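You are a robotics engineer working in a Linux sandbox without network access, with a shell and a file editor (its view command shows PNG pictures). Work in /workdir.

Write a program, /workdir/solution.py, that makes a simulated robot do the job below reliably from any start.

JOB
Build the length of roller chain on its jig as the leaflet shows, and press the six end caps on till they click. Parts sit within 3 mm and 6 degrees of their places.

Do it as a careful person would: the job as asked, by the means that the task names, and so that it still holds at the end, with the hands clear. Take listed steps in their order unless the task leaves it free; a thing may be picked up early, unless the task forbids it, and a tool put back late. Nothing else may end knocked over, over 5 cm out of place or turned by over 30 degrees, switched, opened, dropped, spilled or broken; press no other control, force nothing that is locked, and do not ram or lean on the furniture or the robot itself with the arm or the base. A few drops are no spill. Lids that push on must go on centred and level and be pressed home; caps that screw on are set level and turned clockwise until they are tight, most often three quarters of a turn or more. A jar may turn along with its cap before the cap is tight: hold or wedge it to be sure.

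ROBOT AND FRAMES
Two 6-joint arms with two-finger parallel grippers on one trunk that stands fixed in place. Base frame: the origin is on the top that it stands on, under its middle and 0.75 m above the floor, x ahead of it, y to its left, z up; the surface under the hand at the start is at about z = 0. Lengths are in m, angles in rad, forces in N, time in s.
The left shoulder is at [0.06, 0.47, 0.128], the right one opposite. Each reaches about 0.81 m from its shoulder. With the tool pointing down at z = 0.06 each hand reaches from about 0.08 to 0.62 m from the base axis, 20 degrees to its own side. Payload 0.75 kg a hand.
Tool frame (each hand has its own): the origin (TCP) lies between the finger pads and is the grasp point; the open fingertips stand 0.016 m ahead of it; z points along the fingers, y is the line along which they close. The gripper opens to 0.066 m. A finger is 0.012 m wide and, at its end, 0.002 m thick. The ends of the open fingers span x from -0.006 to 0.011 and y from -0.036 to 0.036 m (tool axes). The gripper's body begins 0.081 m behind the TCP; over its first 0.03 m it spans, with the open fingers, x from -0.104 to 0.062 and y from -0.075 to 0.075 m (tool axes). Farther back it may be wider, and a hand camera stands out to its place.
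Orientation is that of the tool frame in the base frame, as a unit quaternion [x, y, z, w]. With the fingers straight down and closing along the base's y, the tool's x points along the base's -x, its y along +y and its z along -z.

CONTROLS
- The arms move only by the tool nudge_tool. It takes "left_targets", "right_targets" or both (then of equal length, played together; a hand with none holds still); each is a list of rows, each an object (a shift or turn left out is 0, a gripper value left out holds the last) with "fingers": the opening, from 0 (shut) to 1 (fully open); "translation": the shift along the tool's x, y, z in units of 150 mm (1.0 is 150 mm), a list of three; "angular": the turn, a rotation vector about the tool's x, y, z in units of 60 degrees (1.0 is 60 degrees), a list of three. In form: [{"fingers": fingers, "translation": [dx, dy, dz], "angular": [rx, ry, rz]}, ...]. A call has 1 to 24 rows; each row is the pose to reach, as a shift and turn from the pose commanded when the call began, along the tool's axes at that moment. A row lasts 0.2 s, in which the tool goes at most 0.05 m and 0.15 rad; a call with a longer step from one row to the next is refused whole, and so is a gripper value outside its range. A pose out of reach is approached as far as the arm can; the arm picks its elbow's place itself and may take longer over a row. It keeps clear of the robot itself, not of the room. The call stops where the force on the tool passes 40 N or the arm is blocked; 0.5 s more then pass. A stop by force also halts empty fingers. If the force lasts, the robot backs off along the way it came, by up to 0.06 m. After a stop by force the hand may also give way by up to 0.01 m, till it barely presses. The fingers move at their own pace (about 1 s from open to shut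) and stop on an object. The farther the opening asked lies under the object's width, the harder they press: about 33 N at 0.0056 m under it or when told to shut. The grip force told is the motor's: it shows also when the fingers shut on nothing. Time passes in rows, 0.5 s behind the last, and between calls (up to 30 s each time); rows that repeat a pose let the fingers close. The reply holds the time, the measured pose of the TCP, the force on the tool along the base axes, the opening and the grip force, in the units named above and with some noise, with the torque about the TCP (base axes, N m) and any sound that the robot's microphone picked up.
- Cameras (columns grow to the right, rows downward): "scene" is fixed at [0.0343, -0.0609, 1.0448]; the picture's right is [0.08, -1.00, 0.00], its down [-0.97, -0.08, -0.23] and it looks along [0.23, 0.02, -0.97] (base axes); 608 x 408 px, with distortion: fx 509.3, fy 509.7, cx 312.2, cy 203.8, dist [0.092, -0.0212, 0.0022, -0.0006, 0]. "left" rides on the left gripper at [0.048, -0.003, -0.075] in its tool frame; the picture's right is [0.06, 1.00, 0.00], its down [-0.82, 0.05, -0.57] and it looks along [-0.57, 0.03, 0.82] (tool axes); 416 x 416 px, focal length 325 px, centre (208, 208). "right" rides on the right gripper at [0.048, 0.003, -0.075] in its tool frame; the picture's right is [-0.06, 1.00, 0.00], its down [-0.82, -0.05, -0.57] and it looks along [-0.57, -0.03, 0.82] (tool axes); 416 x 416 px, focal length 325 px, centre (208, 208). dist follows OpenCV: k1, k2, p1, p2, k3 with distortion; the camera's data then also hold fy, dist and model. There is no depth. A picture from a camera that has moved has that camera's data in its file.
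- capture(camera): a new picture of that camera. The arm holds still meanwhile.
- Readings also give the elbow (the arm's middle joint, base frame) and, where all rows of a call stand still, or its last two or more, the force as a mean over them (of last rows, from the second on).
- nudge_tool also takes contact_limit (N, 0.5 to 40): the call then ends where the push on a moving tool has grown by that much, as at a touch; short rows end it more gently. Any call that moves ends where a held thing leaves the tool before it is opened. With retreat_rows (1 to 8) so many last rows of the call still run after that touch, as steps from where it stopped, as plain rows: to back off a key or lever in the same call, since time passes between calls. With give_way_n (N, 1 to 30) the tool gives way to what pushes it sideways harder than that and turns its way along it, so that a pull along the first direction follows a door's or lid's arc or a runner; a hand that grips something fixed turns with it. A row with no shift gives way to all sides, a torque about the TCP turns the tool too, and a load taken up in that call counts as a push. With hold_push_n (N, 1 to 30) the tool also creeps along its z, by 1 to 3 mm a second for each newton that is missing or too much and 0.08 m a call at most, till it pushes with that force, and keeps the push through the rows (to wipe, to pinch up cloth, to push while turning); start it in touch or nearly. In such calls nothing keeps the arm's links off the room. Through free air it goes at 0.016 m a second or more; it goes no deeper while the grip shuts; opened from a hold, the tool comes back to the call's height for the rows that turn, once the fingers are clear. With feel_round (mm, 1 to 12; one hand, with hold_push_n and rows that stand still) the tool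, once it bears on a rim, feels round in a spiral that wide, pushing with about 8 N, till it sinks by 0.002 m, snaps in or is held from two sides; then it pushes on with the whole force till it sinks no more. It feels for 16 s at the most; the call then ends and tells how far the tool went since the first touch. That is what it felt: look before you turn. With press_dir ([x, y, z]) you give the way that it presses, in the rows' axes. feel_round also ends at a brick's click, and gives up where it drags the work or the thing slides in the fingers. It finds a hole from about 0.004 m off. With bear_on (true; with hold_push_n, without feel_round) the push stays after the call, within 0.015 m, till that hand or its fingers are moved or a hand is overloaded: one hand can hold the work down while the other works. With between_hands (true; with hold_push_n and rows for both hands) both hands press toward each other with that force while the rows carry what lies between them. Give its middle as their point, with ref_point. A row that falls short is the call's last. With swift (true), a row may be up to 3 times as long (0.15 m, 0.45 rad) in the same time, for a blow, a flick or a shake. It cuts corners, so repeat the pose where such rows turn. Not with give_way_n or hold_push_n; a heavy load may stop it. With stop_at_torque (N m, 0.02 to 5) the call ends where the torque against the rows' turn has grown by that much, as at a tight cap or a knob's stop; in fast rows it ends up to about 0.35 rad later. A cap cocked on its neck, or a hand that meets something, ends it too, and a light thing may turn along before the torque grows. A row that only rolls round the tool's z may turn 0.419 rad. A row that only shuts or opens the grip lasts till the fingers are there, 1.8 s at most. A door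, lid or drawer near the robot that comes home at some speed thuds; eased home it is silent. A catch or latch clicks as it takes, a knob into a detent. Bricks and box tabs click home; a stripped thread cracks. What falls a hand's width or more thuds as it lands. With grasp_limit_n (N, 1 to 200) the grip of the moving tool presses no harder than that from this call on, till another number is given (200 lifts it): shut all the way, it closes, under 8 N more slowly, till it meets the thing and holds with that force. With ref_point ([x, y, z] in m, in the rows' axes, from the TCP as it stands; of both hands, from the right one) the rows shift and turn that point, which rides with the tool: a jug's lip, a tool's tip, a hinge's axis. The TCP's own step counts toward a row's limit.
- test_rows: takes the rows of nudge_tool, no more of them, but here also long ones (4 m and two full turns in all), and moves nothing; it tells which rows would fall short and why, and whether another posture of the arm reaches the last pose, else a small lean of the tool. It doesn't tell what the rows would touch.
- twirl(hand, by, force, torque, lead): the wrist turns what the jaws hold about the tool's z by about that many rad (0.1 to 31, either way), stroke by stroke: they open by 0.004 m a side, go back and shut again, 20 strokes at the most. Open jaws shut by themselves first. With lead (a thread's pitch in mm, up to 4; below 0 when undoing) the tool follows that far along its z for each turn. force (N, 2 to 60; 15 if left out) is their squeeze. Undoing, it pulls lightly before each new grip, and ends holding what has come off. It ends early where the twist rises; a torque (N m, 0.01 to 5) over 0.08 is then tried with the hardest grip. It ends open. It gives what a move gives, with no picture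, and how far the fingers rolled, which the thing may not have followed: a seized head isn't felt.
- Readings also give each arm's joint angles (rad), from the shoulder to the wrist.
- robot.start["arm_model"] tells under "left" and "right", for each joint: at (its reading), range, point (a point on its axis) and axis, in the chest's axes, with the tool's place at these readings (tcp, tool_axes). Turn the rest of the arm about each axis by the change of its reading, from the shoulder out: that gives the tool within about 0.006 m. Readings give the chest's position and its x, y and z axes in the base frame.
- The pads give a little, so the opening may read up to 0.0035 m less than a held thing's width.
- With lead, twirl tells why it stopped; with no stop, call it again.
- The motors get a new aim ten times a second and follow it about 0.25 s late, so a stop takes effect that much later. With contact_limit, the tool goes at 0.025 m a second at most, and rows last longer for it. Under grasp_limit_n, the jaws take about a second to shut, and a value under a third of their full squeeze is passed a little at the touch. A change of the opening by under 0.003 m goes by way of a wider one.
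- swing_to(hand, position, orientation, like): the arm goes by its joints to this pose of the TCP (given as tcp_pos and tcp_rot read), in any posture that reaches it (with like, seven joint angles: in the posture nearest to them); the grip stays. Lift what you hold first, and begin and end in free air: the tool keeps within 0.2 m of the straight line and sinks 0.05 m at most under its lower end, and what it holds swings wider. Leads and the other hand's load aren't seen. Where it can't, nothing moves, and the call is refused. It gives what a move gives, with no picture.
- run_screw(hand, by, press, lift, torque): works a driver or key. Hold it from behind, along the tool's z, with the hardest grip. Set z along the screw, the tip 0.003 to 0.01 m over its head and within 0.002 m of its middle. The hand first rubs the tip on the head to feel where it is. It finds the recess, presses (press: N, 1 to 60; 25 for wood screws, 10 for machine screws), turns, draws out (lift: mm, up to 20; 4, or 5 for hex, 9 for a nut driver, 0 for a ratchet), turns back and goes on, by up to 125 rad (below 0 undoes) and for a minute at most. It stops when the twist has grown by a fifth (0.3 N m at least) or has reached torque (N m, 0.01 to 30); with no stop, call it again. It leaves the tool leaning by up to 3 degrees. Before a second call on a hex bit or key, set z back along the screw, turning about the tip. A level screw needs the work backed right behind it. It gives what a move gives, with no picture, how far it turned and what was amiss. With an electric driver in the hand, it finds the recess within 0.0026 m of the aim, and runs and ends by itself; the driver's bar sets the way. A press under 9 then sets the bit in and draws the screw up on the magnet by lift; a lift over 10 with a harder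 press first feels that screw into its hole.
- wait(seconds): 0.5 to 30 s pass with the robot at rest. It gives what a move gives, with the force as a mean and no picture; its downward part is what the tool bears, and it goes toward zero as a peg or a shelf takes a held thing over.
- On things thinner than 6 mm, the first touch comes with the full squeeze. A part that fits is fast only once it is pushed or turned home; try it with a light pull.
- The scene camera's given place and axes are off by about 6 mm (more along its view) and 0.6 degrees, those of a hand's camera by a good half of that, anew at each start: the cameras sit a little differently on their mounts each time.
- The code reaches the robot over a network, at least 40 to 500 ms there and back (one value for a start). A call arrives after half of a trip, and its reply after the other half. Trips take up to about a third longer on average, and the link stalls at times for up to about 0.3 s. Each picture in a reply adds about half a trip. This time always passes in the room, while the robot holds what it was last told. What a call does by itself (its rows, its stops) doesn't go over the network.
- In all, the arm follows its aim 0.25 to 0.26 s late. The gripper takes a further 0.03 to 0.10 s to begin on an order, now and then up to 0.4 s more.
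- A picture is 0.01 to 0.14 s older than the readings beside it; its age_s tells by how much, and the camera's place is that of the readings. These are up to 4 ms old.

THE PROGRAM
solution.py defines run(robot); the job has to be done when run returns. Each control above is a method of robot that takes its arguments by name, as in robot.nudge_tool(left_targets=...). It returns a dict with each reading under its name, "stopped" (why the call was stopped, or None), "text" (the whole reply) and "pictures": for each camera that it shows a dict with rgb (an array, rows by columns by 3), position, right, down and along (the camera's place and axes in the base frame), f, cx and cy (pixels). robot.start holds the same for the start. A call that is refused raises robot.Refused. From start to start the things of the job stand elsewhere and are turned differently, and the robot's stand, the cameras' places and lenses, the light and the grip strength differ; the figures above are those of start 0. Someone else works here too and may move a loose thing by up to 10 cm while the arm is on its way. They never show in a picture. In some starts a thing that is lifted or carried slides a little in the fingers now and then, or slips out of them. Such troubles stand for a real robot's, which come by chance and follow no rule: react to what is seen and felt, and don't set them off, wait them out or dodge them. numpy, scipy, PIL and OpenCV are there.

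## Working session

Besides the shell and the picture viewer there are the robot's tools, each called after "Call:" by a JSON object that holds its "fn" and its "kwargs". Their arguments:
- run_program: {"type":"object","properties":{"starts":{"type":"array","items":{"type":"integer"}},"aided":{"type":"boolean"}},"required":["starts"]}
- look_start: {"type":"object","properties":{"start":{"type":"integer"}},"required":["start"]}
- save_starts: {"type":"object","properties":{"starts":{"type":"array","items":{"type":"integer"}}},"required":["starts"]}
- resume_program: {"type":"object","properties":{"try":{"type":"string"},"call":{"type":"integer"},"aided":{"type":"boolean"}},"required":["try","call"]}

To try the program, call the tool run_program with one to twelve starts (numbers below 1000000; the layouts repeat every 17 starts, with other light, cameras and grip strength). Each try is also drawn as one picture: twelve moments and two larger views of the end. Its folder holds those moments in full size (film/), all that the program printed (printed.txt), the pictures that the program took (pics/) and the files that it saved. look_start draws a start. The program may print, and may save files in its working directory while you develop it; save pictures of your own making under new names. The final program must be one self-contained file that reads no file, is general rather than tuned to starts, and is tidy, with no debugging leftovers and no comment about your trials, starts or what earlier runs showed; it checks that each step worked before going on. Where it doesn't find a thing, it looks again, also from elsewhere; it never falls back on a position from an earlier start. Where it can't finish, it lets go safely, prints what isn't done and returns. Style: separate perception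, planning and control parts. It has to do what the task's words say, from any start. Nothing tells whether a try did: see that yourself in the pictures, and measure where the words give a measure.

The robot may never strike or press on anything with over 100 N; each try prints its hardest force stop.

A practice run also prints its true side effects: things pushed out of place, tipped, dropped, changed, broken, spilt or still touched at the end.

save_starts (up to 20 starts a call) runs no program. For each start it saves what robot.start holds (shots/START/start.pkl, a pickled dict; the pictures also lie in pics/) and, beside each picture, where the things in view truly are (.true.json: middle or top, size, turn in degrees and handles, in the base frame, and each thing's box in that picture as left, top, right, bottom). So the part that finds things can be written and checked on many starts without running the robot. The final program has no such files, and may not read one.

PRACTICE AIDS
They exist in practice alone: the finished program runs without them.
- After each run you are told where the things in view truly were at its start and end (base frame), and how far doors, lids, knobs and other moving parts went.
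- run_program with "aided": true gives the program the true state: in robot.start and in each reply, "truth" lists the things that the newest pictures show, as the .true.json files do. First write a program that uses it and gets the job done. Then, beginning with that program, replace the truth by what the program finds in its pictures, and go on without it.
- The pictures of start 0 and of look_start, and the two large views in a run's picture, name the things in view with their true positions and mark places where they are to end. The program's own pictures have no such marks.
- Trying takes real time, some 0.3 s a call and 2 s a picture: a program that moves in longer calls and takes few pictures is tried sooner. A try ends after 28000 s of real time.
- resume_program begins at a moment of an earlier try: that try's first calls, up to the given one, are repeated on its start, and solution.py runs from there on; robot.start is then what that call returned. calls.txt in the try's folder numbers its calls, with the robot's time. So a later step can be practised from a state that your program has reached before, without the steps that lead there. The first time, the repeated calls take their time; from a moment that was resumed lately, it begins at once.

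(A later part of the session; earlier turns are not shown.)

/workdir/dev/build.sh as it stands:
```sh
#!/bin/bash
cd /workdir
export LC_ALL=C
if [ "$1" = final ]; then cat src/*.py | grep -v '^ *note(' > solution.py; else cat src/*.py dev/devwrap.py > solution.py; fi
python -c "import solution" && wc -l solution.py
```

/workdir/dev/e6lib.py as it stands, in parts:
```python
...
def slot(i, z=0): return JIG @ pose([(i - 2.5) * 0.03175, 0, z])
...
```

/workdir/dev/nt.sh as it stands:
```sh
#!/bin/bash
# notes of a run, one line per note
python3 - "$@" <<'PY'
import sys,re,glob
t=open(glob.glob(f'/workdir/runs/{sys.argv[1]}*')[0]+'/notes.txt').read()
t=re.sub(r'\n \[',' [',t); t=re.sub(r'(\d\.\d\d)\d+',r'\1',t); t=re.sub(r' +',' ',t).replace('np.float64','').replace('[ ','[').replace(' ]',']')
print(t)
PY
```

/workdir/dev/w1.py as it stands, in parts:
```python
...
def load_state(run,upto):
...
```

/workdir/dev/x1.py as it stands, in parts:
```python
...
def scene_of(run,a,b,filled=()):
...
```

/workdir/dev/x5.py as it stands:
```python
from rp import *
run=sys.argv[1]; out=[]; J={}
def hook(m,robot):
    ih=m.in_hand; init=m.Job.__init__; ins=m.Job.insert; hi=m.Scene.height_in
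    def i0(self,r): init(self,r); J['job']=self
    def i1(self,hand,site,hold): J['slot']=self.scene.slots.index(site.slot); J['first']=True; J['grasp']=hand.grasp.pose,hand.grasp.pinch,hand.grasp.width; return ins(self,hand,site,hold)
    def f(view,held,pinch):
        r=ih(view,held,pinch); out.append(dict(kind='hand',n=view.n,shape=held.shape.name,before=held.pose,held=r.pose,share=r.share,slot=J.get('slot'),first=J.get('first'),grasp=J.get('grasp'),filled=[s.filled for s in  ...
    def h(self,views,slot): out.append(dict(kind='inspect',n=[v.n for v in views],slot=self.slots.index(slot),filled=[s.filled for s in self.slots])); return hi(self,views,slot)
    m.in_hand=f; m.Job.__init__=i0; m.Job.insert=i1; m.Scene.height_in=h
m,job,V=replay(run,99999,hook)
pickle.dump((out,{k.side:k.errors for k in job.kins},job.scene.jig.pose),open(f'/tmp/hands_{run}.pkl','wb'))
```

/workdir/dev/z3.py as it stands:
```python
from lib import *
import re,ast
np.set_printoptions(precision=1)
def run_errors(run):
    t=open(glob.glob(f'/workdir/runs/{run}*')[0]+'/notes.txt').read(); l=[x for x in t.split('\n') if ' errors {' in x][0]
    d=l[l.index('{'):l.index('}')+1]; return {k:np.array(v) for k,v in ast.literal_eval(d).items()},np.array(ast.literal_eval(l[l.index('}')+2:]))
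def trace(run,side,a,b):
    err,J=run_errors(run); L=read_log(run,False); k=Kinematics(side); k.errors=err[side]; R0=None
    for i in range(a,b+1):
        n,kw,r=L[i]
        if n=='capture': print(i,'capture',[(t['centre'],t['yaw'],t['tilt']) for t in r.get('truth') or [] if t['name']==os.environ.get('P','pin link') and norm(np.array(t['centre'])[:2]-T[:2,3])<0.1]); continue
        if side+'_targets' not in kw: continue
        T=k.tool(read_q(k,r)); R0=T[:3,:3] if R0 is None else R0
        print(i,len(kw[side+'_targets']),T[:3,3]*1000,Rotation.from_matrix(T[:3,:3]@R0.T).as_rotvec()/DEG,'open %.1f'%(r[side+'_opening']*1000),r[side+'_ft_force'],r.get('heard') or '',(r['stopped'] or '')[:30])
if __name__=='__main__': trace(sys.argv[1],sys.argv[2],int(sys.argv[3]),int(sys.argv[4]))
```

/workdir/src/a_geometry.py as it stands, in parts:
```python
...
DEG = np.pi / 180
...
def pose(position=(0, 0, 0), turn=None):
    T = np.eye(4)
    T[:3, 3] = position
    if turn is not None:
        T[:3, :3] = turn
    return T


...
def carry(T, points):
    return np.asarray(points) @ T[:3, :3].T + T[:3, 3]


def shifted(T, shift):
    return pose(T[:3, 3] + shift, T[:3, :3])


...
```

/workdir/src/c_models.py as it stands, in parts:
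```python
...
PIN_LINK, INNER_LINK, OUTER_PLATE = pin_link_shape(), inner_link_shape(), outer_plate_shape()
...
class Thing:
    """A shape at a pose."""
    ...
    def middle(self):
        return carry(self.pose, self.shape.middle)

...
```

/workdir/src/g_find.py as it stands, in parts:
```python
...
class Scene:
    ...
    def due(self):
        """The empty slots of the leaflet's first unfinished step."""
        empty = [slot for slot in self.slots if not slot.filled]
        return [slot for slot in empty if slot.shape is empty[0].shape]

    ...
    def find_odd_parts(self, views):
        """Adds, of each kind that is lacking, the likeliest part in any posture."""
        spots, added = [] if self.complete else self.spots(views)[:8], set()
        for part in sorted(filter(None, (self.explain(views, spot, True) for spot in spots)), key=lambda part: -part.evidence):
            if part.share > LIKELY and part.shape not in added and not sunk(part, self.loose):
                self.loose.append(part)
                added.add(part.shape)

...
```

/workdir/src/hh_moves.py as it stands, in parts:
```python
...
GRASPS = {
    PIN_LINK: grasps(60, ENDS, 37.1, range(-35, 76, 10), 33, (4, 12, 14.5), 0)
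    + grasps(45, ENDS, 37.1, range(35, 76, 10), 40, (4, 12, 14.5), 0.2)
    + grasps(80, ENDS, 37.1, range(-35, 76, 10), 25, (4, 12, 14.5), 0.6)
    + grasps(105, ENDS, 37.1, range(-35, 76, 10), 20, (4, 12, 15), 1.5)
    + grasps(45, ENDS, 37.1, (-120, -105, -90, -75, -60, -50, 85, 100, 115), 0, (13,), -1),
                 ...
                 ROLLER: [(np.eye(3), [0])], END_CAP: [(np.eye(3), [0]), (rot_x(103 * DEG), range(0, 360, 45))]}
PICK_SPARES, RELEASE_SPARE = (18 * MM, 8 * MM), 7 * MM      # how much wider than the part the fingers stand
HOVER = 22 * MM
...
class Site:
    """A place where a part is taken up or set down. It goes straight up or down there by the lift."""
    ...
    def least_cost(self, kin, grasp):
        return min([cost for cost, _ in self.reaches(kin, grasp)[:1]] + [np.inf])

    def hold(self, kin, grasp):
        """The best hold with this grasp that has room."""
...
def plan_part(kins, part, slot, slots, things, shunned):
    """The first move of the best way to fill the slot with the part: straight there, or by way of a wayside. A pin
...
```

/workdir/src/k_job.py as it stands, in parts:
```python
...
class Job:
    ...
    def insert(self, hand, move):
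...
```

```bash
cd /workdir/dev; cat > /tmp/q4.py <<'E'
import sys; sys.path.insert(0,'/workdir/dev')
from w1 import *
from x1 import scene_of
np.set_printoptions(precision=1)
def show(m):
    if m.kin is None: print('NONE'); return
    a,b=m.start.hold(m.kin,m.grasp),m.end.hold(m.kin,m.grasp); ta,tb=a.pose@m.grasp.pose,b.pose@m.grasp.pose
    print('%-13s %-5s cost %.1f (g%.1f a%.1f b%.1f) from %s to %s lean %.0f/%.0f w %.0f open %.0f d %.0f short %.0f at %s'%(m.slot.name,m.kin.side,m.cost,m.grasp.cost,a.cost,b.cost,np.round(m.part.middle*1000),'slot' if m.end.slot else np.round(m.end.pose[:3,3]*1000),np.arccos(-ta[2,2])/DEG,np.arccos(-tb[2,2])/DEG,m.grasp.width*1000,a.opening*1000,m.grasp.pinch[2]*1000,b.short*1000,carry(m.grasp.pose,m.grasp.pinch)*1000))
if __name__=='__main__':
  kins,sc,Q=load_state('019_start119',591)
  p=[t for t in sc.loose if t.shape is INNER_LINK and t.middle[1]>0][0]
  for dy in (0,0.0015,0.003):
    q=Thing(p.shape,shifted(p.pose,[0,dy,0])); t=time.time(); show(plan_part(kins,q,sc.due[0],sc.slots,[t for t in sc.things if t is not p],[])); print(time.time()-t)
  kins,V,sc=scene_of('019_start127',192,260,(1,))
  for i in range(2): sc.find_odd_parts(V); print([(t.shape.name,t.middle*1000,round(t.share,2),round(np.arccos(t.pose[2,2])/DEG)) for t in sc.loose if t.share])
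  for p in sc.loose:
    if p.middle[1]>0.45: t=time.time(); show(plan_part(kins,p,[s for s in sc.slots if s.shape is p.shape][0],sc.slots,sc.things,[])); print(time.time()-t)
E
python /tmp/q4.py
```

```text
inner link 1  right cost 3.1 (g1.7 a1.1 b0.3) from [218.  82.   8.] to slot lean 26/65 w 47 open 55 d 14 short 0 at [0. 0. 7.]
0.6926357746124268
inner link 1  right cost 6.5 (g1.7 a4.5 b0.3) from [218.  84.   8.] to slot lean 26/65 w 47 open 55 d 14 short 0 at [0. 0. 7.]
9.792737483978271
NONE
28.93446159362793
[('pin link', array([228.6, 480.3,  30.5]), np.float64(0.5), 74)]
[('pin link', array([228.6, 480.3,  30.5]), np.float64(0.5), 74)]
pin link 1    left  cost 1.3 (g0.6 a0.7 b0.0) from [229. 480.  30.] to slot lean 29/45 w 37 open 45 d 12 short 0 at [ 0.  0. 45.]
0.5711355209350586
```

```bash
cd /workdir/dev; cp /tmp/q4.py x5.py; cat > /tmp/q5.py <<'E'
import sys; sys.path.insert(0,'/workdir/dev')
from x5 import *
kins,sc,Q=load_state('019_start119',591)
p=[t for t in sc.loose if t.shape is INNER_LINK and t.middle[1]>0][0]
th=[t for t in sc.things if t is not p]
for dy in (0,0.003):
  S=Site(INNER_LINK,shifted(p.pose,[0,dy,0]),th)
  for g in GRASPS[INNER_LINK][-12:]:
    print(carry(g.pose,g.pinch)*1000,g.pose[:3,2],round(g.cost,1),[(round(S.least_cost(k,g),1),round(S.hold(k,g).cost,1)) for k in kins])
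E
python /tmp/q5.py | sed 's/np.float64//g'
```

```text
[0. 0. 7.] [-0.3  0.9 -0. ] 0.3 [((0.0), inf), ((0.8), inf)]
[-12.   0.   7.] [-0.3  0.9 -0. ] 0.3 [((0.0), inf), ((0.9), inf)]
[12.  0.  7.] [-0.3  0.9 -0. ] 0.3 [((0.0), (3.5)), ((0.7), inf)]
[0. 0. 7.] [ 0.  1. -0.] 0.0 [((0.0), inf), ((1.7), inf)]
[-12.   0.   7.] [ 0.  1. -0.] 0.0 [((0.0), inf), ((1.6), inf)]
[12.  0.  7.] [ 0.  1. -0.] 0.0 [((0.0), inf), ((1.5), inf)]
[0. 0. 7.] [ 0.3  0.9 -0. ] 0.3 [((0.0), inf), ((0.8), inf)]
[-12.   0.   7.] [ 0.3  0.9 -0. ] 0.3 [((0.0), (4.0)), ((0.8), inf)]
[12.  0.  7.] [ 0.3  0.9 -0. ] 0.3 [((0.0), inf), ((0.9), inf)]
[0. 0. 7.] [ 0.6  0.8 -0. ] 1.3 [((0.0), inf), ((0.4), inf)]
[-12.   0.   7.] [ 0.6  0.8 -0. ] 1.3 [((0.0), (2.5)), ((0.4), inf)]
[12.  0.  7.] [ 0.6  0.8 -0. ] 1.3 [((0.0), inf), ((0.4), inf)]
[0. 0. 7.] [-0.3  0.9 -0. ] 0.3 [((0.0), inf), ((1.0), inf)]
[-12.   0.   7.] [-0.3  0.9 -0. ] 0.3 [((0.0), inf), ((1.0), inf)]
[12.  0.  7.] [-0.3  0.9 -0. ] 0.3 [((0.0), inf), ((0.9), inf)]
[0. 0. 7.] [ 0.  1. -0.] 0.0 [((0.0), inf), ((1.9), inf)]
[-12.   0.   7.] [ 0.  1. -0.] 0.0 [((0.0), inf), ((1.8), inf)]
[12.  0.  7.] [ 0.  1. -0.] 0.0 [((0.0), inf), ((1.7), inf)]
[0. 0. 7.] [ 0.3  0.9 -0. ] 0.3 [((0.0), inf), ((1.0), inf)]
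[-12.   0.   7.] [ 0.3  0.9 -0. ] 0.3 [((0.0), inf), ((0.9), inf)]
[12.  0.  7.] [ 0.3  0.9 -0. ] 0.3 [((0.0), inf), ((1.1), inf)]
[0. 0. 7.] [ 0.6  0.8 -0. ] 1.3 [((0.0), inf), ((0.6), inf)]
[-12.   0.   7.] [ 0.6  0.8 -0. ] 1.3 [((0.0), inf), ((0.6), inf)]
[12.  0.  7.] [ 0.6  0.8 -0. ] 1.3 [((0.0), inf), ((0.6), inf)]
```

```bash
cd /workdir; sed -i 's/PICK_SPARES, RELEASE_SPARE = (18 \* MM, 8 \* MM), 7 \* MM /PICK_SPARES, RELEASE_SPARE = (18 * MM, 8 * MM, 4 * MM), 7 * MM /' src/hh_moves.py; cd dev; python x5.py; ./build.sh
```

```text
inner link 1  right cost 3.1 (g1.7 a1.1 b0.3) from [218.  82.   8.] to slot lean 26/65 w 47 open 55 d 14 short 0 at [0. 0. 7.]
1.1731147766113281
inner link 1  right cost 5.5 (g1.7 a3.5 b0.3) from [218.  84.   8.] to slot lean 26/65 w 47 open 51 d 14 short 0 at [0. 0. 7.]
8.005008697509766
inner link 1  right cost 11.8 (g1.7 a9.7 b0.3) from [218.  85.   8.] to slot lean 26/65 w 47 open 51 d 14 short 0 at [0. 0. 7.]
30.054492473602295
[('pin link', array([228.6, 480.3,  30.5]), np.float64(0.5), 74)]
[('pin link', array([228.6, 480.3,  30.5]), np.float64(0.5), 74)]
pin link 1    left  cost 1.3 (g0.6 a0.7 b0.0) from [229. 480.  30.] to slot lean 29/45 w 37 open 45 d 12 short 0 at [ 0.  0. 45.]
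0.7752053737640381
2105 solution.py
```

Call:
{"fn": "run_program", "kwargs": {"starts": [136,144,146,150,137,140,142,148,151,152,139,138], "aided": true}}

```text
start 136: the program ran to its end; ended at 2172 s after 1068 calls; force stops 0; side effects: none; picture: runs/022_start136/film.png
truly, at the start (base frame, m): pin link middle [0.425, 0.288, 0.073], turned -9.0 degrees; outer plate middle [0.132, 0.271, 0.025], turned -78.0 degrees; pin link middle [0.433, 0.144, 0.073], turned 50.0 degrees; outer plate middle [0.146, 0.202, 0.025], turned -78.0 degrees; pin link middle [0.374, -0.101, 0.073], turned 12.0 degrees; outer plate middle [0.161, 0.134, 0.025], turned -78.0 degrees; inner link middle [0.216, 0.083, 0.008], turned 177.0 degrees; inner link middle [0.323, -0.176, 0.007], turned -31.0 degrees; conveyor roller middle [0.273, -0.332, 0.07], turned -75.0 degrees; conveyor roller middle [0.29, -0.395, 0.07], turned -75.0 degrees; conveyor roller middle [0.307, -0.457, 0.07], turned -75.0 degrees; conveyor roller middle [0.331, -0.316, 0.07], turned -75.0 degrees; conveyor roller middle [0.348, -0.379, 0.07], turned -75.0 degrees; conveyor roller middle [0.365, -0.442, 0.07], turned -75.0 degrees; end cap middle [0.175, -0.358, 0.023], turned -75.0 degrees; end cap middle [0.192, -0.421, 0.023], turned -75.0 degrees
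truly, at the end (base frame, m): pin link middle [0.26, -0.1, 0.084], turned 90.0 degrees; outer plate middle [0.26, -0.036, 0.037], turned 90.0 degrees; pin link middle [0.26, -0.036, 0.084], turned 90.0 degrees; outer plate middle [0.26, -0.1, 0.037], turned 90.0 degrees; pin link middle [0.26, -0.163, 0.084], turned -90.0 degrees; outer plate middle [0.26, -0.163, 0.037], turned -90.0 degrees; inner link middle [0.26, -0.068, 0.029], turned -90.0 degrees; inner link middle [0.26, -0.132, 0.029], turned -90.0 degrees; conveyor roller middle [0.26, -0.052, 0.092], turned 37.0 degrees; conveyor roller middle [0.26, -0.115, 0.092], turned -20.0 degrees; conveyor roller middle [0.26, -0.179, 0.092], turned -144.0 degrees; conveyor roller middle [0.26, -0.021, 0.092], turned -121.0 degrees; conveyor roller middle [0.26, -0.084, 0.092], turned -60.0 degrees; conveyor roller middle [0.261, -0.147, 0.092], turned -123.0 degrees; end cap middle [0.26, -0.052, 0.154], turned 151.0 degrees; end cap middle [0.26, -0.116, 0.154], turned -173.0 degrees
Setback: the fingers do not get down to the inner link
The chain is built.
calls 1068 real 2559 cpu 212

start 144: the program ran to its end; ended at 2683 s after 1312 calls; force stops 0; side effects: none; picture: runs/022_start144/film.png
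truly, at the start (base frame, m): pin link middle [0.187, 0.262, 0.073], turned 42.0 degrees; outer plate middle [0.216, 0.493, 0.025], turned -88.0 degrees; pin link middle [0.231, 0.48, 0.031], turned -83.0 degrees; outer plate middle [0.224, 0.422, 0.025], turned -88.0 degrees; pin link middle [0.154, 0.148, 0.073], turned 53.0 degrees; outer plate middle [0.226, 0.352, 0.025], turned -88.0 degrees; inner link middle [0.407, 0.206, 0.007], turned 120.0 degrees; conveyor roller middle [0.219, -0.122, 0.07], turned -100.0 degrees; conveyor roller middle [0.207, -0.186, 0.07], turned -100.0 degrees; conveyor roller middle [0.196, -0.25, 0.07], turned -100.0 degrees; conveyor roller middle [0.278, -0.133, 0.07], turned -100.0 degrees; conveyor roller middle [0.266, -0.197, 0.07], turned -100.0 degrees; conveyor roller middle [0.255, -0.261, 0.07], turned -100.0 degrees; end cap middle [0.119, -0.104, 0.023], turned -100.0 degrees; end cap middle [0.107, -0.168, 0.023], turned -100.0 degrees; end cap middle [0.095, -0.232, 0.023], turned -100.0 degrees
truly, at the end (base frame, m): pin link middle [0.26, 0.1, 0.084], turned -90.0 degrees; outer plate middle [0.26, 0.163, 0.037], turned -90.0 degrees; pin link middle [0.26, 0.163, 0.084], turned 90.0 degrees; outer plate middle [0.26, 0.1, 0.037], turned 90.0 degrees; pin link middle [0.26, 0.037, 0.084], turned 90.0 degrees; outer plate middle [0.26, 0.037, 0.037], turned 90.0 degrees; inner link middle [0.26, 0.132, 0.029], turned -90.0 degrees; inner link middle [0.26, 0.068, 0.029], turned -90.0 degrees; conveyor roller middle [0.26, 0.179, 0.092], turned 158.0 degrees; conveyor roller middle [0.261, 0.116, 0.092], turned -93.0 degrees; conveyor roller middle [0.26, 0.052, 0.092], turned -30.0 degrees; conveyor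 roller middle [0.26, 0.148, 0.092], turned -81.0 degrees; conveyor roller middle [0.26, 0.084, 0.092], turned -97.0 degrees; conveyor roller middle [0.26, 0.021, 0.092], turned 153.0 degrees; end cap middle [0.26, 0.179, 0.154], turned -119.0 degrees; end cap middle [0.26, 0.116, 0.154], turned -101.0 degrees
Setback: stopped on the way up
Setback: the fingers do not get down to the roller
The chain is built.
calls 1312 real 3122 cpu 344

start 146: the program ran to its end; ended at 1554 s after 595 calls; force stops 0; side effects: none; picture: runs/022_start146/film.png
truly, at the start (base frame, m): pin link middle [0.38, 0.145, 0.073], turned -80.0 degrees; outer plate middle [0.206, 0.423, 0.025], turned -92.0 degrees; pin link middle [0.357, 0.01, 0.073], turned 84.0 degrees; outer plate middle [0.203, 0.353, 0.025], turned -92.0 degrees; pin link middle [0.397, 0.409, 0.073], turned -178.0 degrees; outer plate middle [0.2, 0.283, 0.025], turned -92.0 degrees; inner link middle [0.115, 0.301, 0.007], turned -22.0 degrees; inner link middle [0.192, 0.026, 0.007], turned 85.0 degrees; conveyor roller middle [0.26, -0.17, 0.07], turned -87.0 degrees; conveyor roller middle [0.263, -0.234, 0.07], turned -87.0 degrees; conveyor roller middle [0.267, -0.299, 0.07], turned -87.0 degrees; conveyor roller middle [0.319, -0.166, 0.07], turned -87.0 degrees; conveyor roller middle [0.323, -0.231, 0.07], turned -87.0 degrees; conveyor roller middle [0.327, -0.296, 0.07], turned -87.0 degrees; end cap middle [0.158, -0.176, 0.023], turned -87.0 degrees; end cap middle [0.162, -0.241, 0.023], turned -87.0 degrees
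truly, at the end (base frame, m): pin link middle [0.26, 0.05, 0.084], turned 90.0 degrees; outer plate middle [0.206, 0.423, 0.025], turned -92.0 degrees; pin link middle [0.26, -0.014, 0.084], turned 90.0 degrees; outer plate middle [0.203, 0.353, 0.025], turned -92.0 degrees; pin link middle [0.26, 0.114, 0.084], turned -90.0 degrees; outer plate middle [0.2, 0.283, 0.025], turned -92.0 degrees; inner link middle [0.107, 0.375, 0.007], turned -23.0 degrees; inner link middle [0.26, 0.018, 0.029], turned 90.0 degrees; conveyor roller middle [0.26, -0.17, 0.07], turned -87.0 degrees; conveyor roller middle [0.263, -0.234, 0.07], turned -87.0 degrees; conveyor roller middle [0.267, -0.299, 0.07], turned -87.0 degrees; conveyor roller middle [0.319, -0.166, 0.07], turned -87.0 degrees; conveyor roller middle [0.323, -0.231, 0.07], turned -87.0 degrees; conveyor roller middle [0.327, -0.296, 0.07], turned -87.0 degrees; end cap middle [0.158, -0.176, 0.023], turned -87.0 degrees; end cap middle [0.162, -0.241, 0.023], turned -87.0 degrees
Setback: the inner link is not where it was
Setback: stopped on the way up
Setback: no inner link is found within reach
Setback: no inner link is found within reach
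Setback: no inner link is found within reach
Not done: inner link 1, outer plate 1, outer plate 2, outer plate 3, roller 1, roller 2, roller 3, roller 4, roller 5, roller 6, end cap 1, end cap 2, end cap 3, end cap 4, end cap 5, end cap 6
calls 595 real 1779 cpu 288

start 150: the program ran to its end; ended at 2406 s after 1266 calls; force stops 0; side effects: none; picture: runs/022_start150/film.png
truly, at the start (base frame, m): pin link middle [0.141, 0.291, 0.073], turned 30.0 degrees; outer plate middle [0.217, 0.45, 0.025], turned -90.0 degrees; pin link middle [0.383, 0.129, 0.073], turned 78.0 degrees; outer plate middle [0.217, 0.38, 0.025], turned -90.0 degrees; pin link middle [0.144, 0.209, 0.073], turned -116.0 degrees; outer plate middle [0.217, 0.31, 0.025], turned -90.0 degrees; inner link middle [0.219, 0.528, 0.007], turned -78.0 degrees; inner link middle [0.319, 0.531, 0.007], turned 133.0 degrees; conveyor roller middle [0.312, -0.151, 0.07], turned -85.0 degrees; conveyor roller middle [0.317, -0.215, 0.07], turned -85.0 degrees; conveyor roller middle [0.323, -0.28, 0.07], turned -85.0 degrees; conveyor roller middle [0.371, -0.146, 0.07], turned -85.0 degrees; conveyor roller middle [0.377, -0.21, 0.07], turned -85.0 degrees; conveyor roller middle [0.383, -0.275, 0.07], turned -85.0 degrees; end cap middle [0.21, -0.159, 0.023], turned -85.0 degrees; end cap middle [0.216, -0.224, 0.023], turned -85.0 degrees
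truly, at the end (base frame, m): pin link middle [0.26, 0.164, 0.084], turned 90.0 degrees; outer plate middle [0.26, 0.163, 0.037], turned 90.0 degrees; pin link middle [0.26, 0.037, 0.084], turned 90.0 degrees; outer plate middle [0.26, 0.1, 0.037], turned 90.0 degrees; pin link middle [0.26, 0.1, 0.084], turned -90.0 degrees; outer plate middle [0.26, 0.037, 0.037], turned -89.0 degrees; inner link middle [0.26, 0.069, 0.029], turned 90.0 degrees; inner link middle [0.26, 0.132, 0.029], turned -90.0 degrees; conveyor roller middle [0.26, 0.147, 0.092], turned -87.0 degrees; conveyor roller middle [0.26, 0.084, 0.092], turned 3.0 degrees; conveyor roller middle [0.26, 0.021, 0.092], turned -128.0 degrees; conveyor roller middle [0.26, 0.179, 0.092], turned -162.0 degrees; conveyor roller middle [0.26, 0.116, 0.092], turned -151.0 degrees; conveyor roller middle [0.26, 0.053, 0.092], turned -129.0 degrees; end cap middle [0.26, 0.148, 0.154], turned -86.0 degrees; end cap middle [0.26, 0.084, 0.154], turned -150.0 degrees
Setback: roller 6 is not in its place
Setback: stopped while lifting
The chain is built.
calls 1266 real 2894 cpu 264

start 137: the program ran to its end; ended at 1893 s after 996 calls; force stops 0; side effects: none; picture: runs/022_start137/film.png
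truly, at the start (base frame, m): pin link middle [0.249, 0.333, 0.073], turned -91.0 degrees; outer plate middle [0.214, 0.228, 0.025], turned -89.0 degrees; pin link middle [0.392, 0.167, 0.073], turned 76.0 degrees; outer plate middle [0.215, 0.158, 0.025], turned -89.0 degrees; pin link middle [0.18, 0.353, 0.073], turned -97.0 degrees; outer plate middle [0.215, 0.088, 0.025], turned -89.0 degrees; inner link middle [0.384, -0.073, 0.007], turned -138.0 degrees; inner link middle [0.122, 0.012, 0.007], turned -137.0 degrees; conveyor roller middle [0.33, -0.3, 0.07], turned -89.0 degrees; conveyor roller middle [0.331, -0.365, 0.07], turned -89.0 degrees; conveyor roller middle [0.332, -0.43, 0.07], turned -89.0 degrees; conveyor roller middle [0.39, -0.3, 0.07], turned -89.0 degrees; conveyor roller middle [0.391, -0.365, 0.07], turned -89.0 degrees; conveyor roller middle [0.392, -0.43, 0.07], turned -89.0 degrees; end cap middle [0.228, -0.302, 0.023], turned -89.0 degrees; end cap middle [0.229, -0.367, 0.023], turned -89.0 degrees
truly, at the end (base frame, m): pin link middle [0.26, -0.1, 0.084], turned 90.0 degrees; outer plate middle [0.26, -0.036, 0.037], turned -90.0 degrees; pin link middle [0.26, -0.036, 0.084], turned 90.0 degrees; outer plate middle [0.26, -0.1, 0.037], turned 90.0 degrees; pin link middle [0.26, -0.164, 0.084], turned 90.0 degrees; outer plate middle [0.26, -0.164, 0.037], turned -90.0 degrees; inner link middle [0.26, -0.132, 0.029], turned 90.0 degrees; inner link middle [0.26, -0.068, 0.029], turned 90.0 degrees; conveyor roller middle [0.26, -0.052, 0.092], turned -135.0 degrees; conveyor roller middle [0.26, -0.116, 0.092], turned -22.0 degrees; conveyor roller middle [0.26, -0.18, 0.092], turned -134.0 degrees; conveyor roller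 middle [0.26, -0.02, 0.092], turned -179.0 degrees; conveyor roller middle [0.26, -0.084, 0.092], turned 5.0 degrees; conveyor roller middle [0.26, -0.148, 0.092], turned 44.0 degrees; end cap middle [0.26, -0.052, 0.154], turned 1.0 degrees; end cap middle [0.26, -0.116, 0.154], turned -156.0 degrees
The chain is built.
calls 996 real 2341 cpu 150

start 140: the program ran to its end; ended at 2005 s after 996 calls; force stops 0; side effects: none; picture: runs/022_start140/film.png
truly, at the start (base frame, m): pin link middle [0.406, 0.344, 0.073], turned 3.0 degrees; outer plate middle [0.215, 0.424, 0.025], turned -92.0 degrees; pin link middle [0.071, 0.202, 0.073], turned -37.0 degrees; pin link middle [0.163, 0.147, 0.073], turned 139.0 degrees; inner link middle [0.379, 0.132, 0.007], turned 159.0 degrees; inner link middle [0.436, 0.416, 0.007], turned -118.0 degrees; conveyor roller middle [0.256, -0.144, 0.07], turned -105.0 degrees; conveyor roller middle [0.239, -0.207, 0.07], turned -105.0 degrees; conveyor roller middle [0.222, -0.27, 0.07], turned -105.0 degrees; conveyor roller middle [0.314, -0.16, 0.07], turned -105.0 degrees; conveyor roller middle [0.297, -0.223, 0.07], turned -105.0 degrees; conveyor roller middle [0.28, -0.285, 0.07], turned -105.0 degrees; end cap middle [0.158, -0.117, 0.023], turned -105.0 degrees; end cap middle [0.141, -0.18, 0.023], turned -105.0 degrees; end cap middle [0.124, -0.243, 0.023], turned -105.0 degrees; end cap middle [0.203, -0.13, 0.023], turned -105.0 degrees
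truly, at the end (base frame, m): pin link middle [0.26, 0.163, 0.084], turned 90.0 degrees; outer plate middle [0.26, 0.163, 0.037], turned 90.0 degrees; pin link middle [0.26, 0.1, 0.084], turned -90.0 degrees; outer plate middle [0.26, 0.1, 0.037], turned 89.0 degrees; pin link middle [0.26, 0.037, 0.084], turned 90.0 degrees; outer plate middle [0.26, 0.037, 0.037], turned 90.0 degrees; inner link middle [0.26, 0.068, 0.029], turned 90.0 degrees; inner link middle [0.26, 0.132, 0.029], turned 90.0 degrees; conveyor roller middle [0.26, 0.179, 0.092], turned 142.0 degrees; conveyor roller middle [0.345, 0.1, 0.011], turned 87.0 degrees; conveyor roller middle [0.26, 0.053, 0.092], turned 26.0 degrees; conveyor roller middle [0.26, 0.147, 0.092], turned -106.0 degrees; conveyor roller middle [0.347, 0.065, 0.011], turned 87.0 degrees; conveyor roller middle [0.26, 0.021, 0.092], turned -113.0 degrees; end cap middle [0.26, 0.179, 0.154], turned -104.0 degrees; end cap middle [0.26, 0.116, 0.154], turned -100.0 degrees
The chain is built.
calls 996 real 2311 cpu 141

start 142: the program ran to its end; ended at 2314 s after 1128 calls; force stops 0; side effects: none; picture: runs/022_start142/film.png
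truly, at the start (base frame, m): pin link middle [0.45, 0.284, 0.073], turned 22.0 degrees; outer plate middle [0.217, 0.3, 0.025], turned -90.0 degrees; pin link middle [0.103, 0.225, 0.073], turned -126.0 degrees; outer plate middle [0.217, 0.23, 0.025], turned -90.0 degrees; pin link middle [0.394, -0.103, 0.073], turned 129.0 degrees; outer plate middle [0.217, 0.16, 0.025], turned -90.0 degrees; inner link middle [0.225, 0.084, 0.007], turned -150.0 degrees; inner link middle [0.152, 0.311, 0.007], turned 33.0 degrees; conveyor roller middle [0.292, -0.25, 0.07], turned -101.0 degrees; conveyor roller middle [0.28, -0.314, 0.07], turned -101.0 degrees; conveyor roller middle [0.267, -0.378, 0.07], turned -101.0 degrees; conveyor roller middle [0.351, -0.262, 0.07], turned -101.0 degrees; conveyor roller middle [0.338, -0.325, 0.07], turned -101.0 degrees; conveyor roller middle [0.326, -0.389, 0.07], turned -101.0 degrees; end cap middle [0.191, -0.231, 0.023], turned -101.0 degrees; end cap middle [0.167, -0.359, 0.023], turned -101.0 degrees
truly, at the end (base frame, m): pin link middle [0.26, 0.014, 0.084], turned 90.0 degrees; outer plate middle [0.26, 0.014, 0.037], turned -90.0 degrees; pin link middle [0.26, -0.05, 0.084], turned -90.0 degrees; outer plate middle [0.26, -0.05, 0.037], turned 90.0 degrees; pin link middle [0.26, -0.113, 0.084], turned -90.0 degrees; outer plate middle [0.26, -0.113, 0.037], turned -90.0 degrees; inner link middle [0.26, -0.082, 0.029], turned -90.0 degrees; inner link middle [0.26, -0.018, 0.029], turned -90.0 degrees; conveyor roller middle [0.26, 0.029, 0.092], turned 178.0 degrees; conveyor roller middle [0.26, -0.033, 0.092], turned -171.0 degrees; conveyor roller middle [0.26, -0.097, 0.092], turned 77.0 degrees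; conveyor roller middle [0.261, -0.002, 0.092], turned 119.0 degrees; conveyor roller middle [0.26, -0.065, 0.092], turned -55.0 degrees; conveyor roller middle [0.26, -0.13, 0.092], turned -144.0 degrees; end cap middle [0.26, 0.03, 0.154], turned -54.0 degrees; end cap middle [0.26, -0.034, 0.154], turned -54.0 degrees
Setback: the pin link lies badly in the fingers
Setback: the end cap is not where it was
The chain is built.
calls 1128 real 2690 cpu 172

start 148: the program ran to its end; ended at 1831 s after 963 calls; force stops 0; side effects: none; picture: runs/022_start148/film.png
truly, at the start (base frame, m): pin link middle [0.361, 0.375, 0.073], turned -162.0 degrees; outer plate middle [0.166, 0.277, 0.025], turned -86.0 degrees; pin link middle [0.362, 0.01, 0.073], turned -62.0 degrees; outer plate middle [0.17, 0.208, 0.025], turned -86.0 degrees; pin link middle [0.212, -0.175, 0.073], turned 67.0 degrees; outer plate middle [0.174, 0.138, 0.025], turned -86.0 degrees; inner link middle [0.307, 0.082, 0.007], turned 159.0 degrees; inner link middle [0.114, 0.247, 0.007], turned -41.0 degrees; conveyor roller middle [0.299, -0.293, 0.07], turned -83.0 degrees; conveyor roller middle [0.307, -0.357, 0.07], turned -83.0 degrees; conveyor roller middle [0.314, -0.422, 0.07], turned -83.0 degrees; conveyor roller middle [0.359, -0.286, 0.07], turned -83.0 degrees; conveyor roller middle [0.366, -0.351, 0.07], turned -83.0 degrees; conveyor roller middle [0.374, -0.415, 0.07], turned -83.0 degrees; end cap middle [0.198, -0.305, 0.023], turned -83.0 degrees; end cap middle [0.206, -0.369, 0.023], turned -83.0 degrees
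truly, at the end (base frame, m): pin link middle [0.26, -0.036, 0.084], turned 90.0 degrees; outer plate middle [0.26, -0.036, 0.037], turned 90.0 degrees; pin link middle [0.26, -0.164, 0.084], turned 90.0 degrees; outer plate middle [0.26, -0.1, 0.037], turned 90.0 degrees; pin link middle [0.26, -0.1, 0.084], turned 90.0 degrees; inner link middle [0.26, -0.132, 0.029], turned -90.0 degrees; inner link middle [0.26, -0.068, 0.029], turned 90.0 degrees; conveyor roller middle [0.26, -0.052, 0.092], turned 107.0 degrees; conveyor roller middle [0.26, -0.115, 0.092], turned -6.0 degrees; conveyor roller middle [0.26, -0.179, 0.092], turned 105.0 degrees; conveyor roller middle [0.26, -0.02, 0.092], turned -101.0 degrees; conveyor roller middle [0.26, -0.084, 0.092], turned 82.0 degrees; conveyor roller middle [0.26, -0.148, 0.092], turned -116.0 degrees; end cap middle [0.26, -0.052, 0.154], turned -57.0 degrees; end cap middle [0.26, -0.116, 0.154], turned -70.0 degrees; end cap middle [0.26, -0.179, 0.154], turned -41.0 degrees
The chain is built.
calls 963 real 2249 cpu 147

start 151: the program ran to its end; ended at 2353 s after 1214 calls; force stops 0; side effects: none; picture: runs/022_start151/film.png
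truly, at the start (base frame, m): pin link middle [0.304, 0.424, 0.073], turned -121.0 degrees; outer plate middle [0.212, 0.33, 0.025], turned -90.0 degrees; pin link middle [0.394, -0.019, 0.073], turned -142.0 degrees; outer plate middle [0.211, 0.26, 0.025], turned -90.0 degrees; pin link middle [0.406, 0.313, 0.073], turned -51.0 degrees; outer plate middle [0.211, 0.19, 0.025], turned -90.0 degrees; inner link middle [0.195, 0.028, 0.007], turned -62.0 degrees; inner link middle [0.31, -0.013, 0.007], turned 92.0 degrees; conveyor roller middle [0.303, -0.267, 0.07], turned -106.0 degrees; conveyor roller middle [0.285, -0.329, 0.07], turned -106.0 degrees; conveyor roller middle [0.36, -0.283, 0.07], turned -106.0 degrees; conveyor roller middle [0.343, -0.345, 0.07], turned -106.0 degrees; conveyor roller middle [0.325, -0.408, 0.07], turned -106.0 degrees; end cap middle [0.205, -0.239, 0.023], turned -106.0 degrees; end cap middle [0.187, -0.301, 0.023], turned -106.0 degrees; end cap middle [0.169, -0.364, 0.023], turned -106.0 degrees
truly, at the end (base frame, m): pin link middle [0.26, 0.064, 0.084], turned -90.0 degrees; outer plate middle [0.26, 0.064, 0.037], turned 89.0 degrees; pin link middle [0.26, -0.063, 0.084], turned -90.0 degrees; outer plate middle [0.26, 0.0, 0.037], turned 90.0 degrees; pin link middle [0.26, 0.0, 0.084], turned -90.0 degrees; outer plate middle [0.26, -0.063, 0.037], turned 89.0 degrees; inner link middle [0.26, 0.032, 0.029], turned -90.0 degrees; inner link middle [0.26, -0.031, 0.029], turned -90.0 degrees; conveyor roller middle [0.26, 0.08, 0.092], turned 103.0 degrees; conveyor roller middle [0.26, 0.016, 0.092], turned -13.0 degrees; conveyor roller middle [0.26, -0.048, 0.092], turned -125.0 degrees; conveyor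 roller middle [0.261, 0.048, 0.092], turned -30.0 degrees; conveyor roller middle [0.26, -0.015, 0.092], turned -80.0 degrees; conveyor roller middle [0.26, -0.079, 0.092], turned 173.0 degrees; end cap middle [0.26, 0.08, 0.154], turned 151.0 degrees; end cap middle [0.26, 0.016, 0.154], turned 20.0 degrees
Setback: the fingers do not get down to the pin link
Setback: roller 2 is not in its place
The chain is built.
calls 1214 real 2667 cpu 217

start 152: the program ran to its end; ended at 2300 s after 1153 calls; force stops 0; side effects: none; picture: runs/022_start152/film.png
truly, at the start (base frame, m): pin link middle [0.099, 0.184, 0.073], turned -146.0 degrees; outer plate middle [0.202, 0.28, 0.025], turned -89.0 degrees; pin link middle [0.409, 0.001, 0.073], turned 141.0 degrees; outer plate middle [0.202, 0.21, 0.025], turned -89.0 degrees; pin link middle [0.416, 0.225, 0.073], turned -63.0 degrees; outer plate middle [0.203, 0.14, 0.025], turned -89.0 degrees; inner link middle [0.191, 0.346, 0.007], turned 146.0 degrees; inner link middle [0.149, -0.118, 0.007], turned 25.0 degrees; conveyor roller middle [0.272, -0.329, 0.07], turned -68.0 degrees; conveyor roller middle [0.297, -0.389, 0.07], turned -68.0 degrees; conveyor roller middle [0.322, -0.449, 0.07], turned -68.0 degrees; conveyor roller middle [0.328, -0.306, 0.07], turned -68.0 degrees; conveyor roller middle [0.352, -0.366, 0.07], turned -68.0 degrees; conveyor roller middle [0.377, -0.426, 0.07], turned -68.0 degrees; end cap middle [0.178, -0.368, 0.023], turned -68.0 degrees; end cap middle [0.203, -0.428, 0.023], turned -68.0 degrees
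truly, at the end (base frame, m): pin link middle [0.26, -0.1, 0.084], turned 90.0 degrees; outer plate middle [0.26, -0.036, 0.037], turned 90.0 degrees; pin link middle [0.26, -0.164, 0.084], turned -90.0 degrees; outer plate middle [0.26, -0.1, 0.037], turned 89.0 degrees; pin link middle [0.26, -0.037, 0.084], turned 90.0 degrees; outer plate middle [0.26, -0.163, 0.037], turned -90.0 degrees; inner link middle [0.26, -0.068, 0.029], turned -90.0 degrees; inner link middle [0.26, -0.132, 0.029], turned -90.0 degrees; conveyor roller middle [0.26, -0.052, 0.092], turned -8.0 degrees; conveyor roller middle [0.26, -0.116, 0.092], turned 70.0 degrees; conveyor roller middle [0.26, -0.18, 0.092], turned 133.0 degrees; conveyor roller middle [0.26, -0.021, 0.092], turned -92.0 degrees; conveyor roller middle [0.26, -0.084, 0.092], turned -59.0 degrees; conveyor roller middle [0.261, -0.148, 0.092], turned 120.0 degrees; end cap middle [0.26, -0.052, 0.154], turned -175.0 degrees; end cap middle [0.26, -0.116, 0.154], turned -169.0 degrees
Setback: the inner link is not where it was
Setback: stopped on the way up
The chain is built.
calls 1153 real 2612 cpu 198

start 139: the program ran to its end; ended at 1926 s after 1004 calls; force stops 0; side effects: none; picture: runs/022_start139/film.png
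truly, at the start (base frame, m): pin link middle [0.425, 0.119, 0.073], turned -102.0 degrees; outer plate middle [0.206, 0.273, 0.025], turned -82.0 degrees; pin link middle [0.106, 0.31, 0.073], turned -20.0 degrees; outer plate middle [0.216, 0.204, 0.025], turned -82.0 degrees; pin link middle [0.127, -0.093, 0.073], turned -119.0 degrees; outer plate middle [0.227, 0.135, 0.025], turned -82.0 degrees; inner link middle [0.168, 0.213, 0.007], turned -67.0 degrees; inner link middle [0.39, -0.174, 0.007], turned -60.0 degrees; conveyor roller middle [0.313, -0.333, 0.07], turned -82.0 degrees; conveyor roller middle [0.323, -0.398, 0.07], turned -82.0 degrees; conveyor roller middle [0.332, -0.462, 0.07], turned -82.0 degrees; conveyor roller middle [0.373, -0.324, 0.07], turned -82.0 degrees; conveyor roller middle [0.382, -0.389, 0.07], turned -82.0 degrees; conveyor roller middle [0.392, -0.453, 0.07], turned -82.0 degrees; end cap middle [0.212, -0.348, 0.023], turned -82.0 degrees; end cap middle [0.222, -0.412, 0.023], turned -82.0 degrees
truly, at the end (base frame, m): pin link middle [0.26, -0.036, 0.084], turned -90.0 degrees; outer plate middle [0.26, -0.036, 0.037], turned 90.0 degrees; pin link middle [0.26, -0.1, 0.084], turned -90.0 degrees; outer plate middle [0.26, -0.1, 0.037], turned 90.0 degrees; pin link middle [0.26, -0.163, 0.084], turned -90.0 degrees; outer plate middle [0.26, -0.163, 0.037], turned -90.0 degrees; inner link middle [0.26, -0.068, 0.029], turned -90.0 degrees; inner link middle [0.26, -0.131, 0.029], turned 90.0 degrees; conveyor roller middle [0.26, -0.052, 0.092], turned 29.0 degrees; conveyor roller middle [0.26, -0.115, 0.092], turned -151.0 degrees; conveyor roller middle [0.26, -0.179, 0.092], turned 58.0 degrees;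 conveyor roller middle [0.26, -0.02, 0.092], turned 7.0 degrees; conveyor roller middle [0.26, -0.084, 0.092], turned -149.0 degrees; conveyor roller middle [0.26, -0.147, 0.092], turned 104.0 degrees; end cap middle [0.26, -0.052, 0.154], turned -3.0 degrees; end cap middle [0.26, -0.115, 0.154], turned 162.0 degrees
Setback: stopped on the way
The chain is built.
calls 1004 real 2347 cpu 148

start 138: the program ran to its end; ended at 2195 s after 1149 calls; force stops 0; side effects: none; picture: runs/022_start138/film.png
truly, at the start (base frame, m): pin link middle [0.502, 0.122, 0.006], turned 71.0 degrees; outer plate middle [0.241, 0.233, 0.025], turned -89.0 degrees; pin link middle [0.35, -0.1, 0.073], turned 19.0 degrees; outer plate middle [0.242, 0.163, 0.025], turned -89.0 degrees; pin link middle [0.16, 0.291, 0.073], turned 51.0 degrees; outer plate middle [0.242, 0.093, 0.025], turned -89.0 degrees; inner link middle [0.368, 0.327, 0.007], turned -13.0 degrees; inner link middle [0.148, -0.099, 0.007], turned 170.0 degrees; conveyor roller middle [0.338, -0.359, 0.07], turned -108.0 degrees; conveyor roller middle [0.317, -0.42, 0.07], turned -108.0 degrees; conveyor roller middle [0.296, -0.482, 0.07], turned -108.0 degrees; conveyor roller middle [0.394, -0.378, 0.07], turned -108.0 degrees; conveyor roller middle [0.374, -0.439, 0.07], turned -108.0 degrees; conveyor roller middle [0.353, -0.501, 0.07], turned -108.0 degrees; end cap middle [0.229, -0.247, 0.007], turned 37.0 degrees; end cap middle [0.22, -0.388, 0.023], turned -108.0 degrees
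truly, at the end (base frame, m): outer plate middle [0.26, -0.036, 0.037], turned -90.0 degrees; pin link middle [0.26, -0.163, 0.084], turned -90.0 degrees; pin link middle [0.26, -0.036, 0.084], turned -90.0 degrees; inner link middle [0.26, -0.068, 0.029], turned 90.0 degrees; inner link middle [0.26, -0.132, 0.029], turned -90.0 degrees; conveyor roller middle [0.26, -0.021, 0.092], turned 67.0 degrees; conveyor roller middle [0.26, -0.084, 0.092], turned -46.0 degrees; conveyor roller middle [0.26, -0.147, 0.092], turned 84.0 degrees; conveyor roller middle [0.26, -0.052, 0.092], turned -155.0 degrees; conveyor roller middle [0.261, -0.116, 0.092], turned 3.0 degrees; conveyor roller middle [0.26, -0.179, 0.092], turned 164.0 degrees; end cap middle [0.26, -0.02, 0.154], turned 37.0 degrees; end cap middle [0.26, -0.084, 0.154], turned -111.0 degrees; end cap middle [0.26, -0.116, 0.154], turned 164.0 degrees; end cap middle [0.26, -0.052, 0.154], turned 158.0 degrees; end cap middle [0.26, -0.179, 0.154], turned -170.0 degrees
Setback: the end cap is not where it was
The chain is built.
calls 1149 real 2618 cpu 250
```

```bash
cd /workdir/dev; for r in 136 144 146 150 137 140 142 148 151 152 139 138; do echo "== $r"; ./nt.sh 022_start$r | grep -E 'SETBACK|!!|PRESS|found|thud' | cut -c1-210; done; ./nt.sh 022_start140 | sed -n '/MOVE roller 2/,/MOVE end cap 1/p' | cut -c1-150
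```

```text
== 136
#116 found [3, 1, 3, 6, 6] 2
#148 found [3, 2, 3, 6, 6] 2
#314 SETBACK the fingers do not get down to the inner link
#387 found [0, 2, 3, 6, 6] 2
== 144
#114 found [2, 2, 3, 6, 6] 2
#145 found [3, 2, 3, 6, 6] 2
#164 !! stopped in row 1 (left hand): the held thing left the tool; the commanded pose is now the measured one []
#164 SETBACK stopped on the way up
#239 found [2, 2, 3, 6, 6] 2
#274 found [2, 2, 3, 6, 6] 2
#749 SETBACK the fingers do not get down to the roller
#821 found [0, 0, 0, 5, 6] 2
== 146
#116 found [3, 2, 3, 6, 6] 2
#238 SETBACK the inner link is not where it was
#307 found [0, 2, 3, 6, 6] 2
#322 !! stopped in row 13 (right hand): the held thing left the tool; the commanded pose is now the measured one []
#322 heard thud
#322 SETBACK stopped on the way up
#396 found [0, 2, 3, 6, 6] 2
#448 SETBACK no inner link is found within reach
#518 found [0, 1, 3, 6, 6] 2
#518 SETBACK no inner link is found within reach
#591 found [0, 1, 3, 6, 6] 2
#591 SETBACK no inner link is found within reach
== 150
#115 found [3, 2, 3, 6, 6] 2
#695 heard thud, thud
#707 SETBACK roller 6 is not in its place
#781 found [0, 0, 0, 0, 6] 2
#816 found [0, 0, 0, 1, 6] 2
#836 !! stopped in row 9 (right hand): the held thing left the tool; the commanded pose is now the measured one []
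#836 SETBACK stopped while lifting
#913 found [0, 0, 0, 0, 6] 2
#946 found [0, 0, 0, 1, 6] 2
== 137
#114 found [3, 2, 3, 6, 6] 2
== 140
#115 found [3, 2, 3, 6, 6] 2
== 142
#118 found [3, 2, 3, 6, 6] 2
#170 SETBACK the pin link lies badly in the fingers
#260 found [2, 2, 3, 6, 6] 2
#856 SETBACK the end cap is not where it was
#930 found [0, 0, 0, 0, 5] 2
== 148
#112 found [3, 2, 3, 6, 6] 2
== 151
#115 found [3, 2, 3, 6, 6] 2
#216 SETBACK the fingers do not get down to the pin link
#295 found [1, 2, 3, 6, 6] 2
#639 SETBACK roller 2 is not in its place
#716 found [0, 0, 0, 4, 6] 2
#750 found [0, 0, 0, 5, 6] 2
== 152
#116 found [3, 2, 3, 6, 6] 2
#239 SETBACK the inner link is not where it was
#312 found [0, 2, 3, 6, 6] 2
#377 !! stopped in row 15 (right hand): the held thing left the tool; the commanded pose is now the measured one []
#377 heard thud
#377 SETBACK stopped on the way up
#455 found [0, 0, 3, 6, 6] 2
#487 found [0, 1, 3, 6, 6] 2
== 139
#12 !! None ["left hand out of reach, approached as far as the arm can: row 16 (row 16: the arm can't take that pose from this posture; short by 0.00 m and 0.03 rad)"]
#12 SETBACK stopped on the way
#127 found [3, 2, 3, 6, 6] 2
== 138
#116 found [2, 2, 3, 6, 6] 2
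#148 found [3, 2, 3, 6, 6] 2
#955 SETBACK the end cap is not where it was
#1031 found [0, 0, 0, 0, 3] 2
#491 MOVE roller 2 left 2.7 [313.7 -160.7 70.4] slot w 20.5 lean 45 at [0. 0. 96.] deep 4.0
#495 close 0.75 0.79 86 [-0. -0.1 0.1 0.5 0.3 0.1]
#504 take miss [-0.8 -0.8 -0.7] open 19.2
#509 in hand 0.61 [0.2 -0.1 -1.9 0.9 0.3 0.7]
#513 dip [[0.8 0.4 -7.4]]
#514 in hand 0.59 [0.2 -0.1 -2. 1. 0.3 0.7]
#514 enter [0. 0.] [[0.3 0.8 -7.5]]
#521 slid 111.99 [0.8 -0.4 2.]
#529 seat roller 2 0.68 0.68 -1.0
#535 side 0.8 [-0.3 -0. -0.3 0. -0.1 -0.]
#535 MOVE roller 3 right 2.7 [239. -207.4 70.1] slot w 20.5 lean 45 at [0. 0. 96.] deep 4.0
#538 close 0.8 0.79 87 [-0. 0.1 -0. 0.1 0. -0.]
#546 take miss [0.2 0.3 0.6] open 19.8
#552 in hand 0.7 [0.1 0.1 -0.8 -0. -1.3 -0.]
#556 dip [[0.4 0.8 -0.4]]
#558 in hand 0.67 [0.1 0.1 -0.7 -0.1 -1.6 -0.1]
#558 enter [0. 0.] [[1.5 1.1 -4.]]
#560 in hand 0.68 [0.2 0.1 -0.9 -0. -1.6 -0.]
#568 dip [[-0.3 0.6 0.1]]
#570 in hand 0.67 [0.1 0.1 -0.8 -0. -1.7 -0.]
#570 enter [0. 0.] [[0.7 1.1 -1.5]]
#572 in hand 0.67 [0.2 0.1 -0.8 -0. -1.7 -0.]
#579 dip [[-1.2 -0.1 0.]]
#581 in hand 0.69 [0.2 0.1 -0.9 -0. -1.7 -0.]
#581 enter [0. 0.] [[-1.2 -0.7 -3.8]]
#583 in hand 0.75 [-1.3 -0.3 5.5 1.1 8.2 -0.6]
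#586 dip [[-0. 0.8 -2.]]
#588 in hand 0.78 [-1.3 -0.5 5.4 1.5 8.2 -0.6]
#588 enter [1.6 0.] [[0.1 0.7 -9.2]]
#594 slid 110.38 [1.3 2.9 29.3]
#602 seat roller 3 0.18 0.18 -1.0
#606 side 0.84 [0.1 -0.1 -0.3 0.2 -0. 4.7]
#606 MOVE roller 4 right 2.0 [297. -223.3 70.] slot w 20.5 lean 45 at [0. 0. 96.] deep 4.0
#609 close 0.82 0.8 86 [-0. 0.2 -0.3 0.1 -0. 0.2]
#624 take miss [0.5 -0. 0.8] open 19.5
#630 in hand 0.79 [-1. -0.2 2.2 -0.1 8.4 -0.]
#638 dip [[0.3 -0.4 -6.8]]
#639 in hand 0.81 [-0.8 -0.1 1.7 -0.1 8.2 0.]
#639 enter [0. 0.] [[1.4 -1.1 -6.]]
#646 slid 113.59 [4.8 3.2 30.6]
#653 seat roller 4 0.21 0.21 2.0
#657 side 0.83 [-0.3 -0.5 -0.2 -0.1 0.1 -2.7]
#657 MOVE roller 5 right 1.4 [222. -270.5 70.6] slot w 20.5 lean 35 at [0. 0. 96.] deep 4.0
#660 close 0.82 0.82 36 [-0. -0. -0.1 -0.1 0. -3.4]
#667 take miss [-0.2 0.5 0.8] open 19.5
#673 in hand 0.78 [-0.4 0.2 0.1 0.1 0. 0.1]
#681 dip [[1.9 0.6 0.8]]
#683 in hand 0.77 [-0.4 0.2 -0. 0.1 -0. 0.]
#683 enter [0. 0.] [[4.2 1.9 -4.4]]
#685 in hand 0.74 [-0.4 0.2 -0.1 0.1 -0.1 0.]
#688 dip [[0.3 -1. -0.5]]
#690 in hand 0.77 [-0.4 0.2 0. 0.1 -0.2 0.]
#690 enter [0. 0.] [[1.5 -0.9 -4.8]]
#696 slid 114.69 [-1.3 -0.5 37.2]
#703 seat roller 5 0.67 0.67 -1.0
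#707 side 0.86 [0.1 0. 0.4 0.1 0.1 -1.9]
#707 MOVE roller 6 right 1.0 [280.4 -285.9 70.5] slot w 20.5 lean 25 at [0. 0. 96.] deep 4.0
#710 close 0.85 0.84 36 [0. -0. -0. -0.1 0. 3.1]
#716 take miss [0.4 0.1 0.3] open 19.8
#721 in hand 0.83 [-0.1 0. 0.2 -0. 0.4 -0.]
#730 dip [[1.7 2.3 -2.]]
#732 in hand 0.82 [-0. 0.1 0.1 -0. 0.6 -0.]
#732 enter [0. 0.] [[4.1 4.4 -7.3]]
#740 slid 112.22 [0. 2.6 4.1]
#747 seat roller 6 0.71 0.71 0.5
#752 side 0.83 [-0.5 -0.5 -0.3 -0. -0. 0.]
#752 MOVE end cap 1 left 0.2 [157.1 -118.6 23.8] slot w 15.8 lean 20 at [0. 0. 8.5] deep 12.0
```

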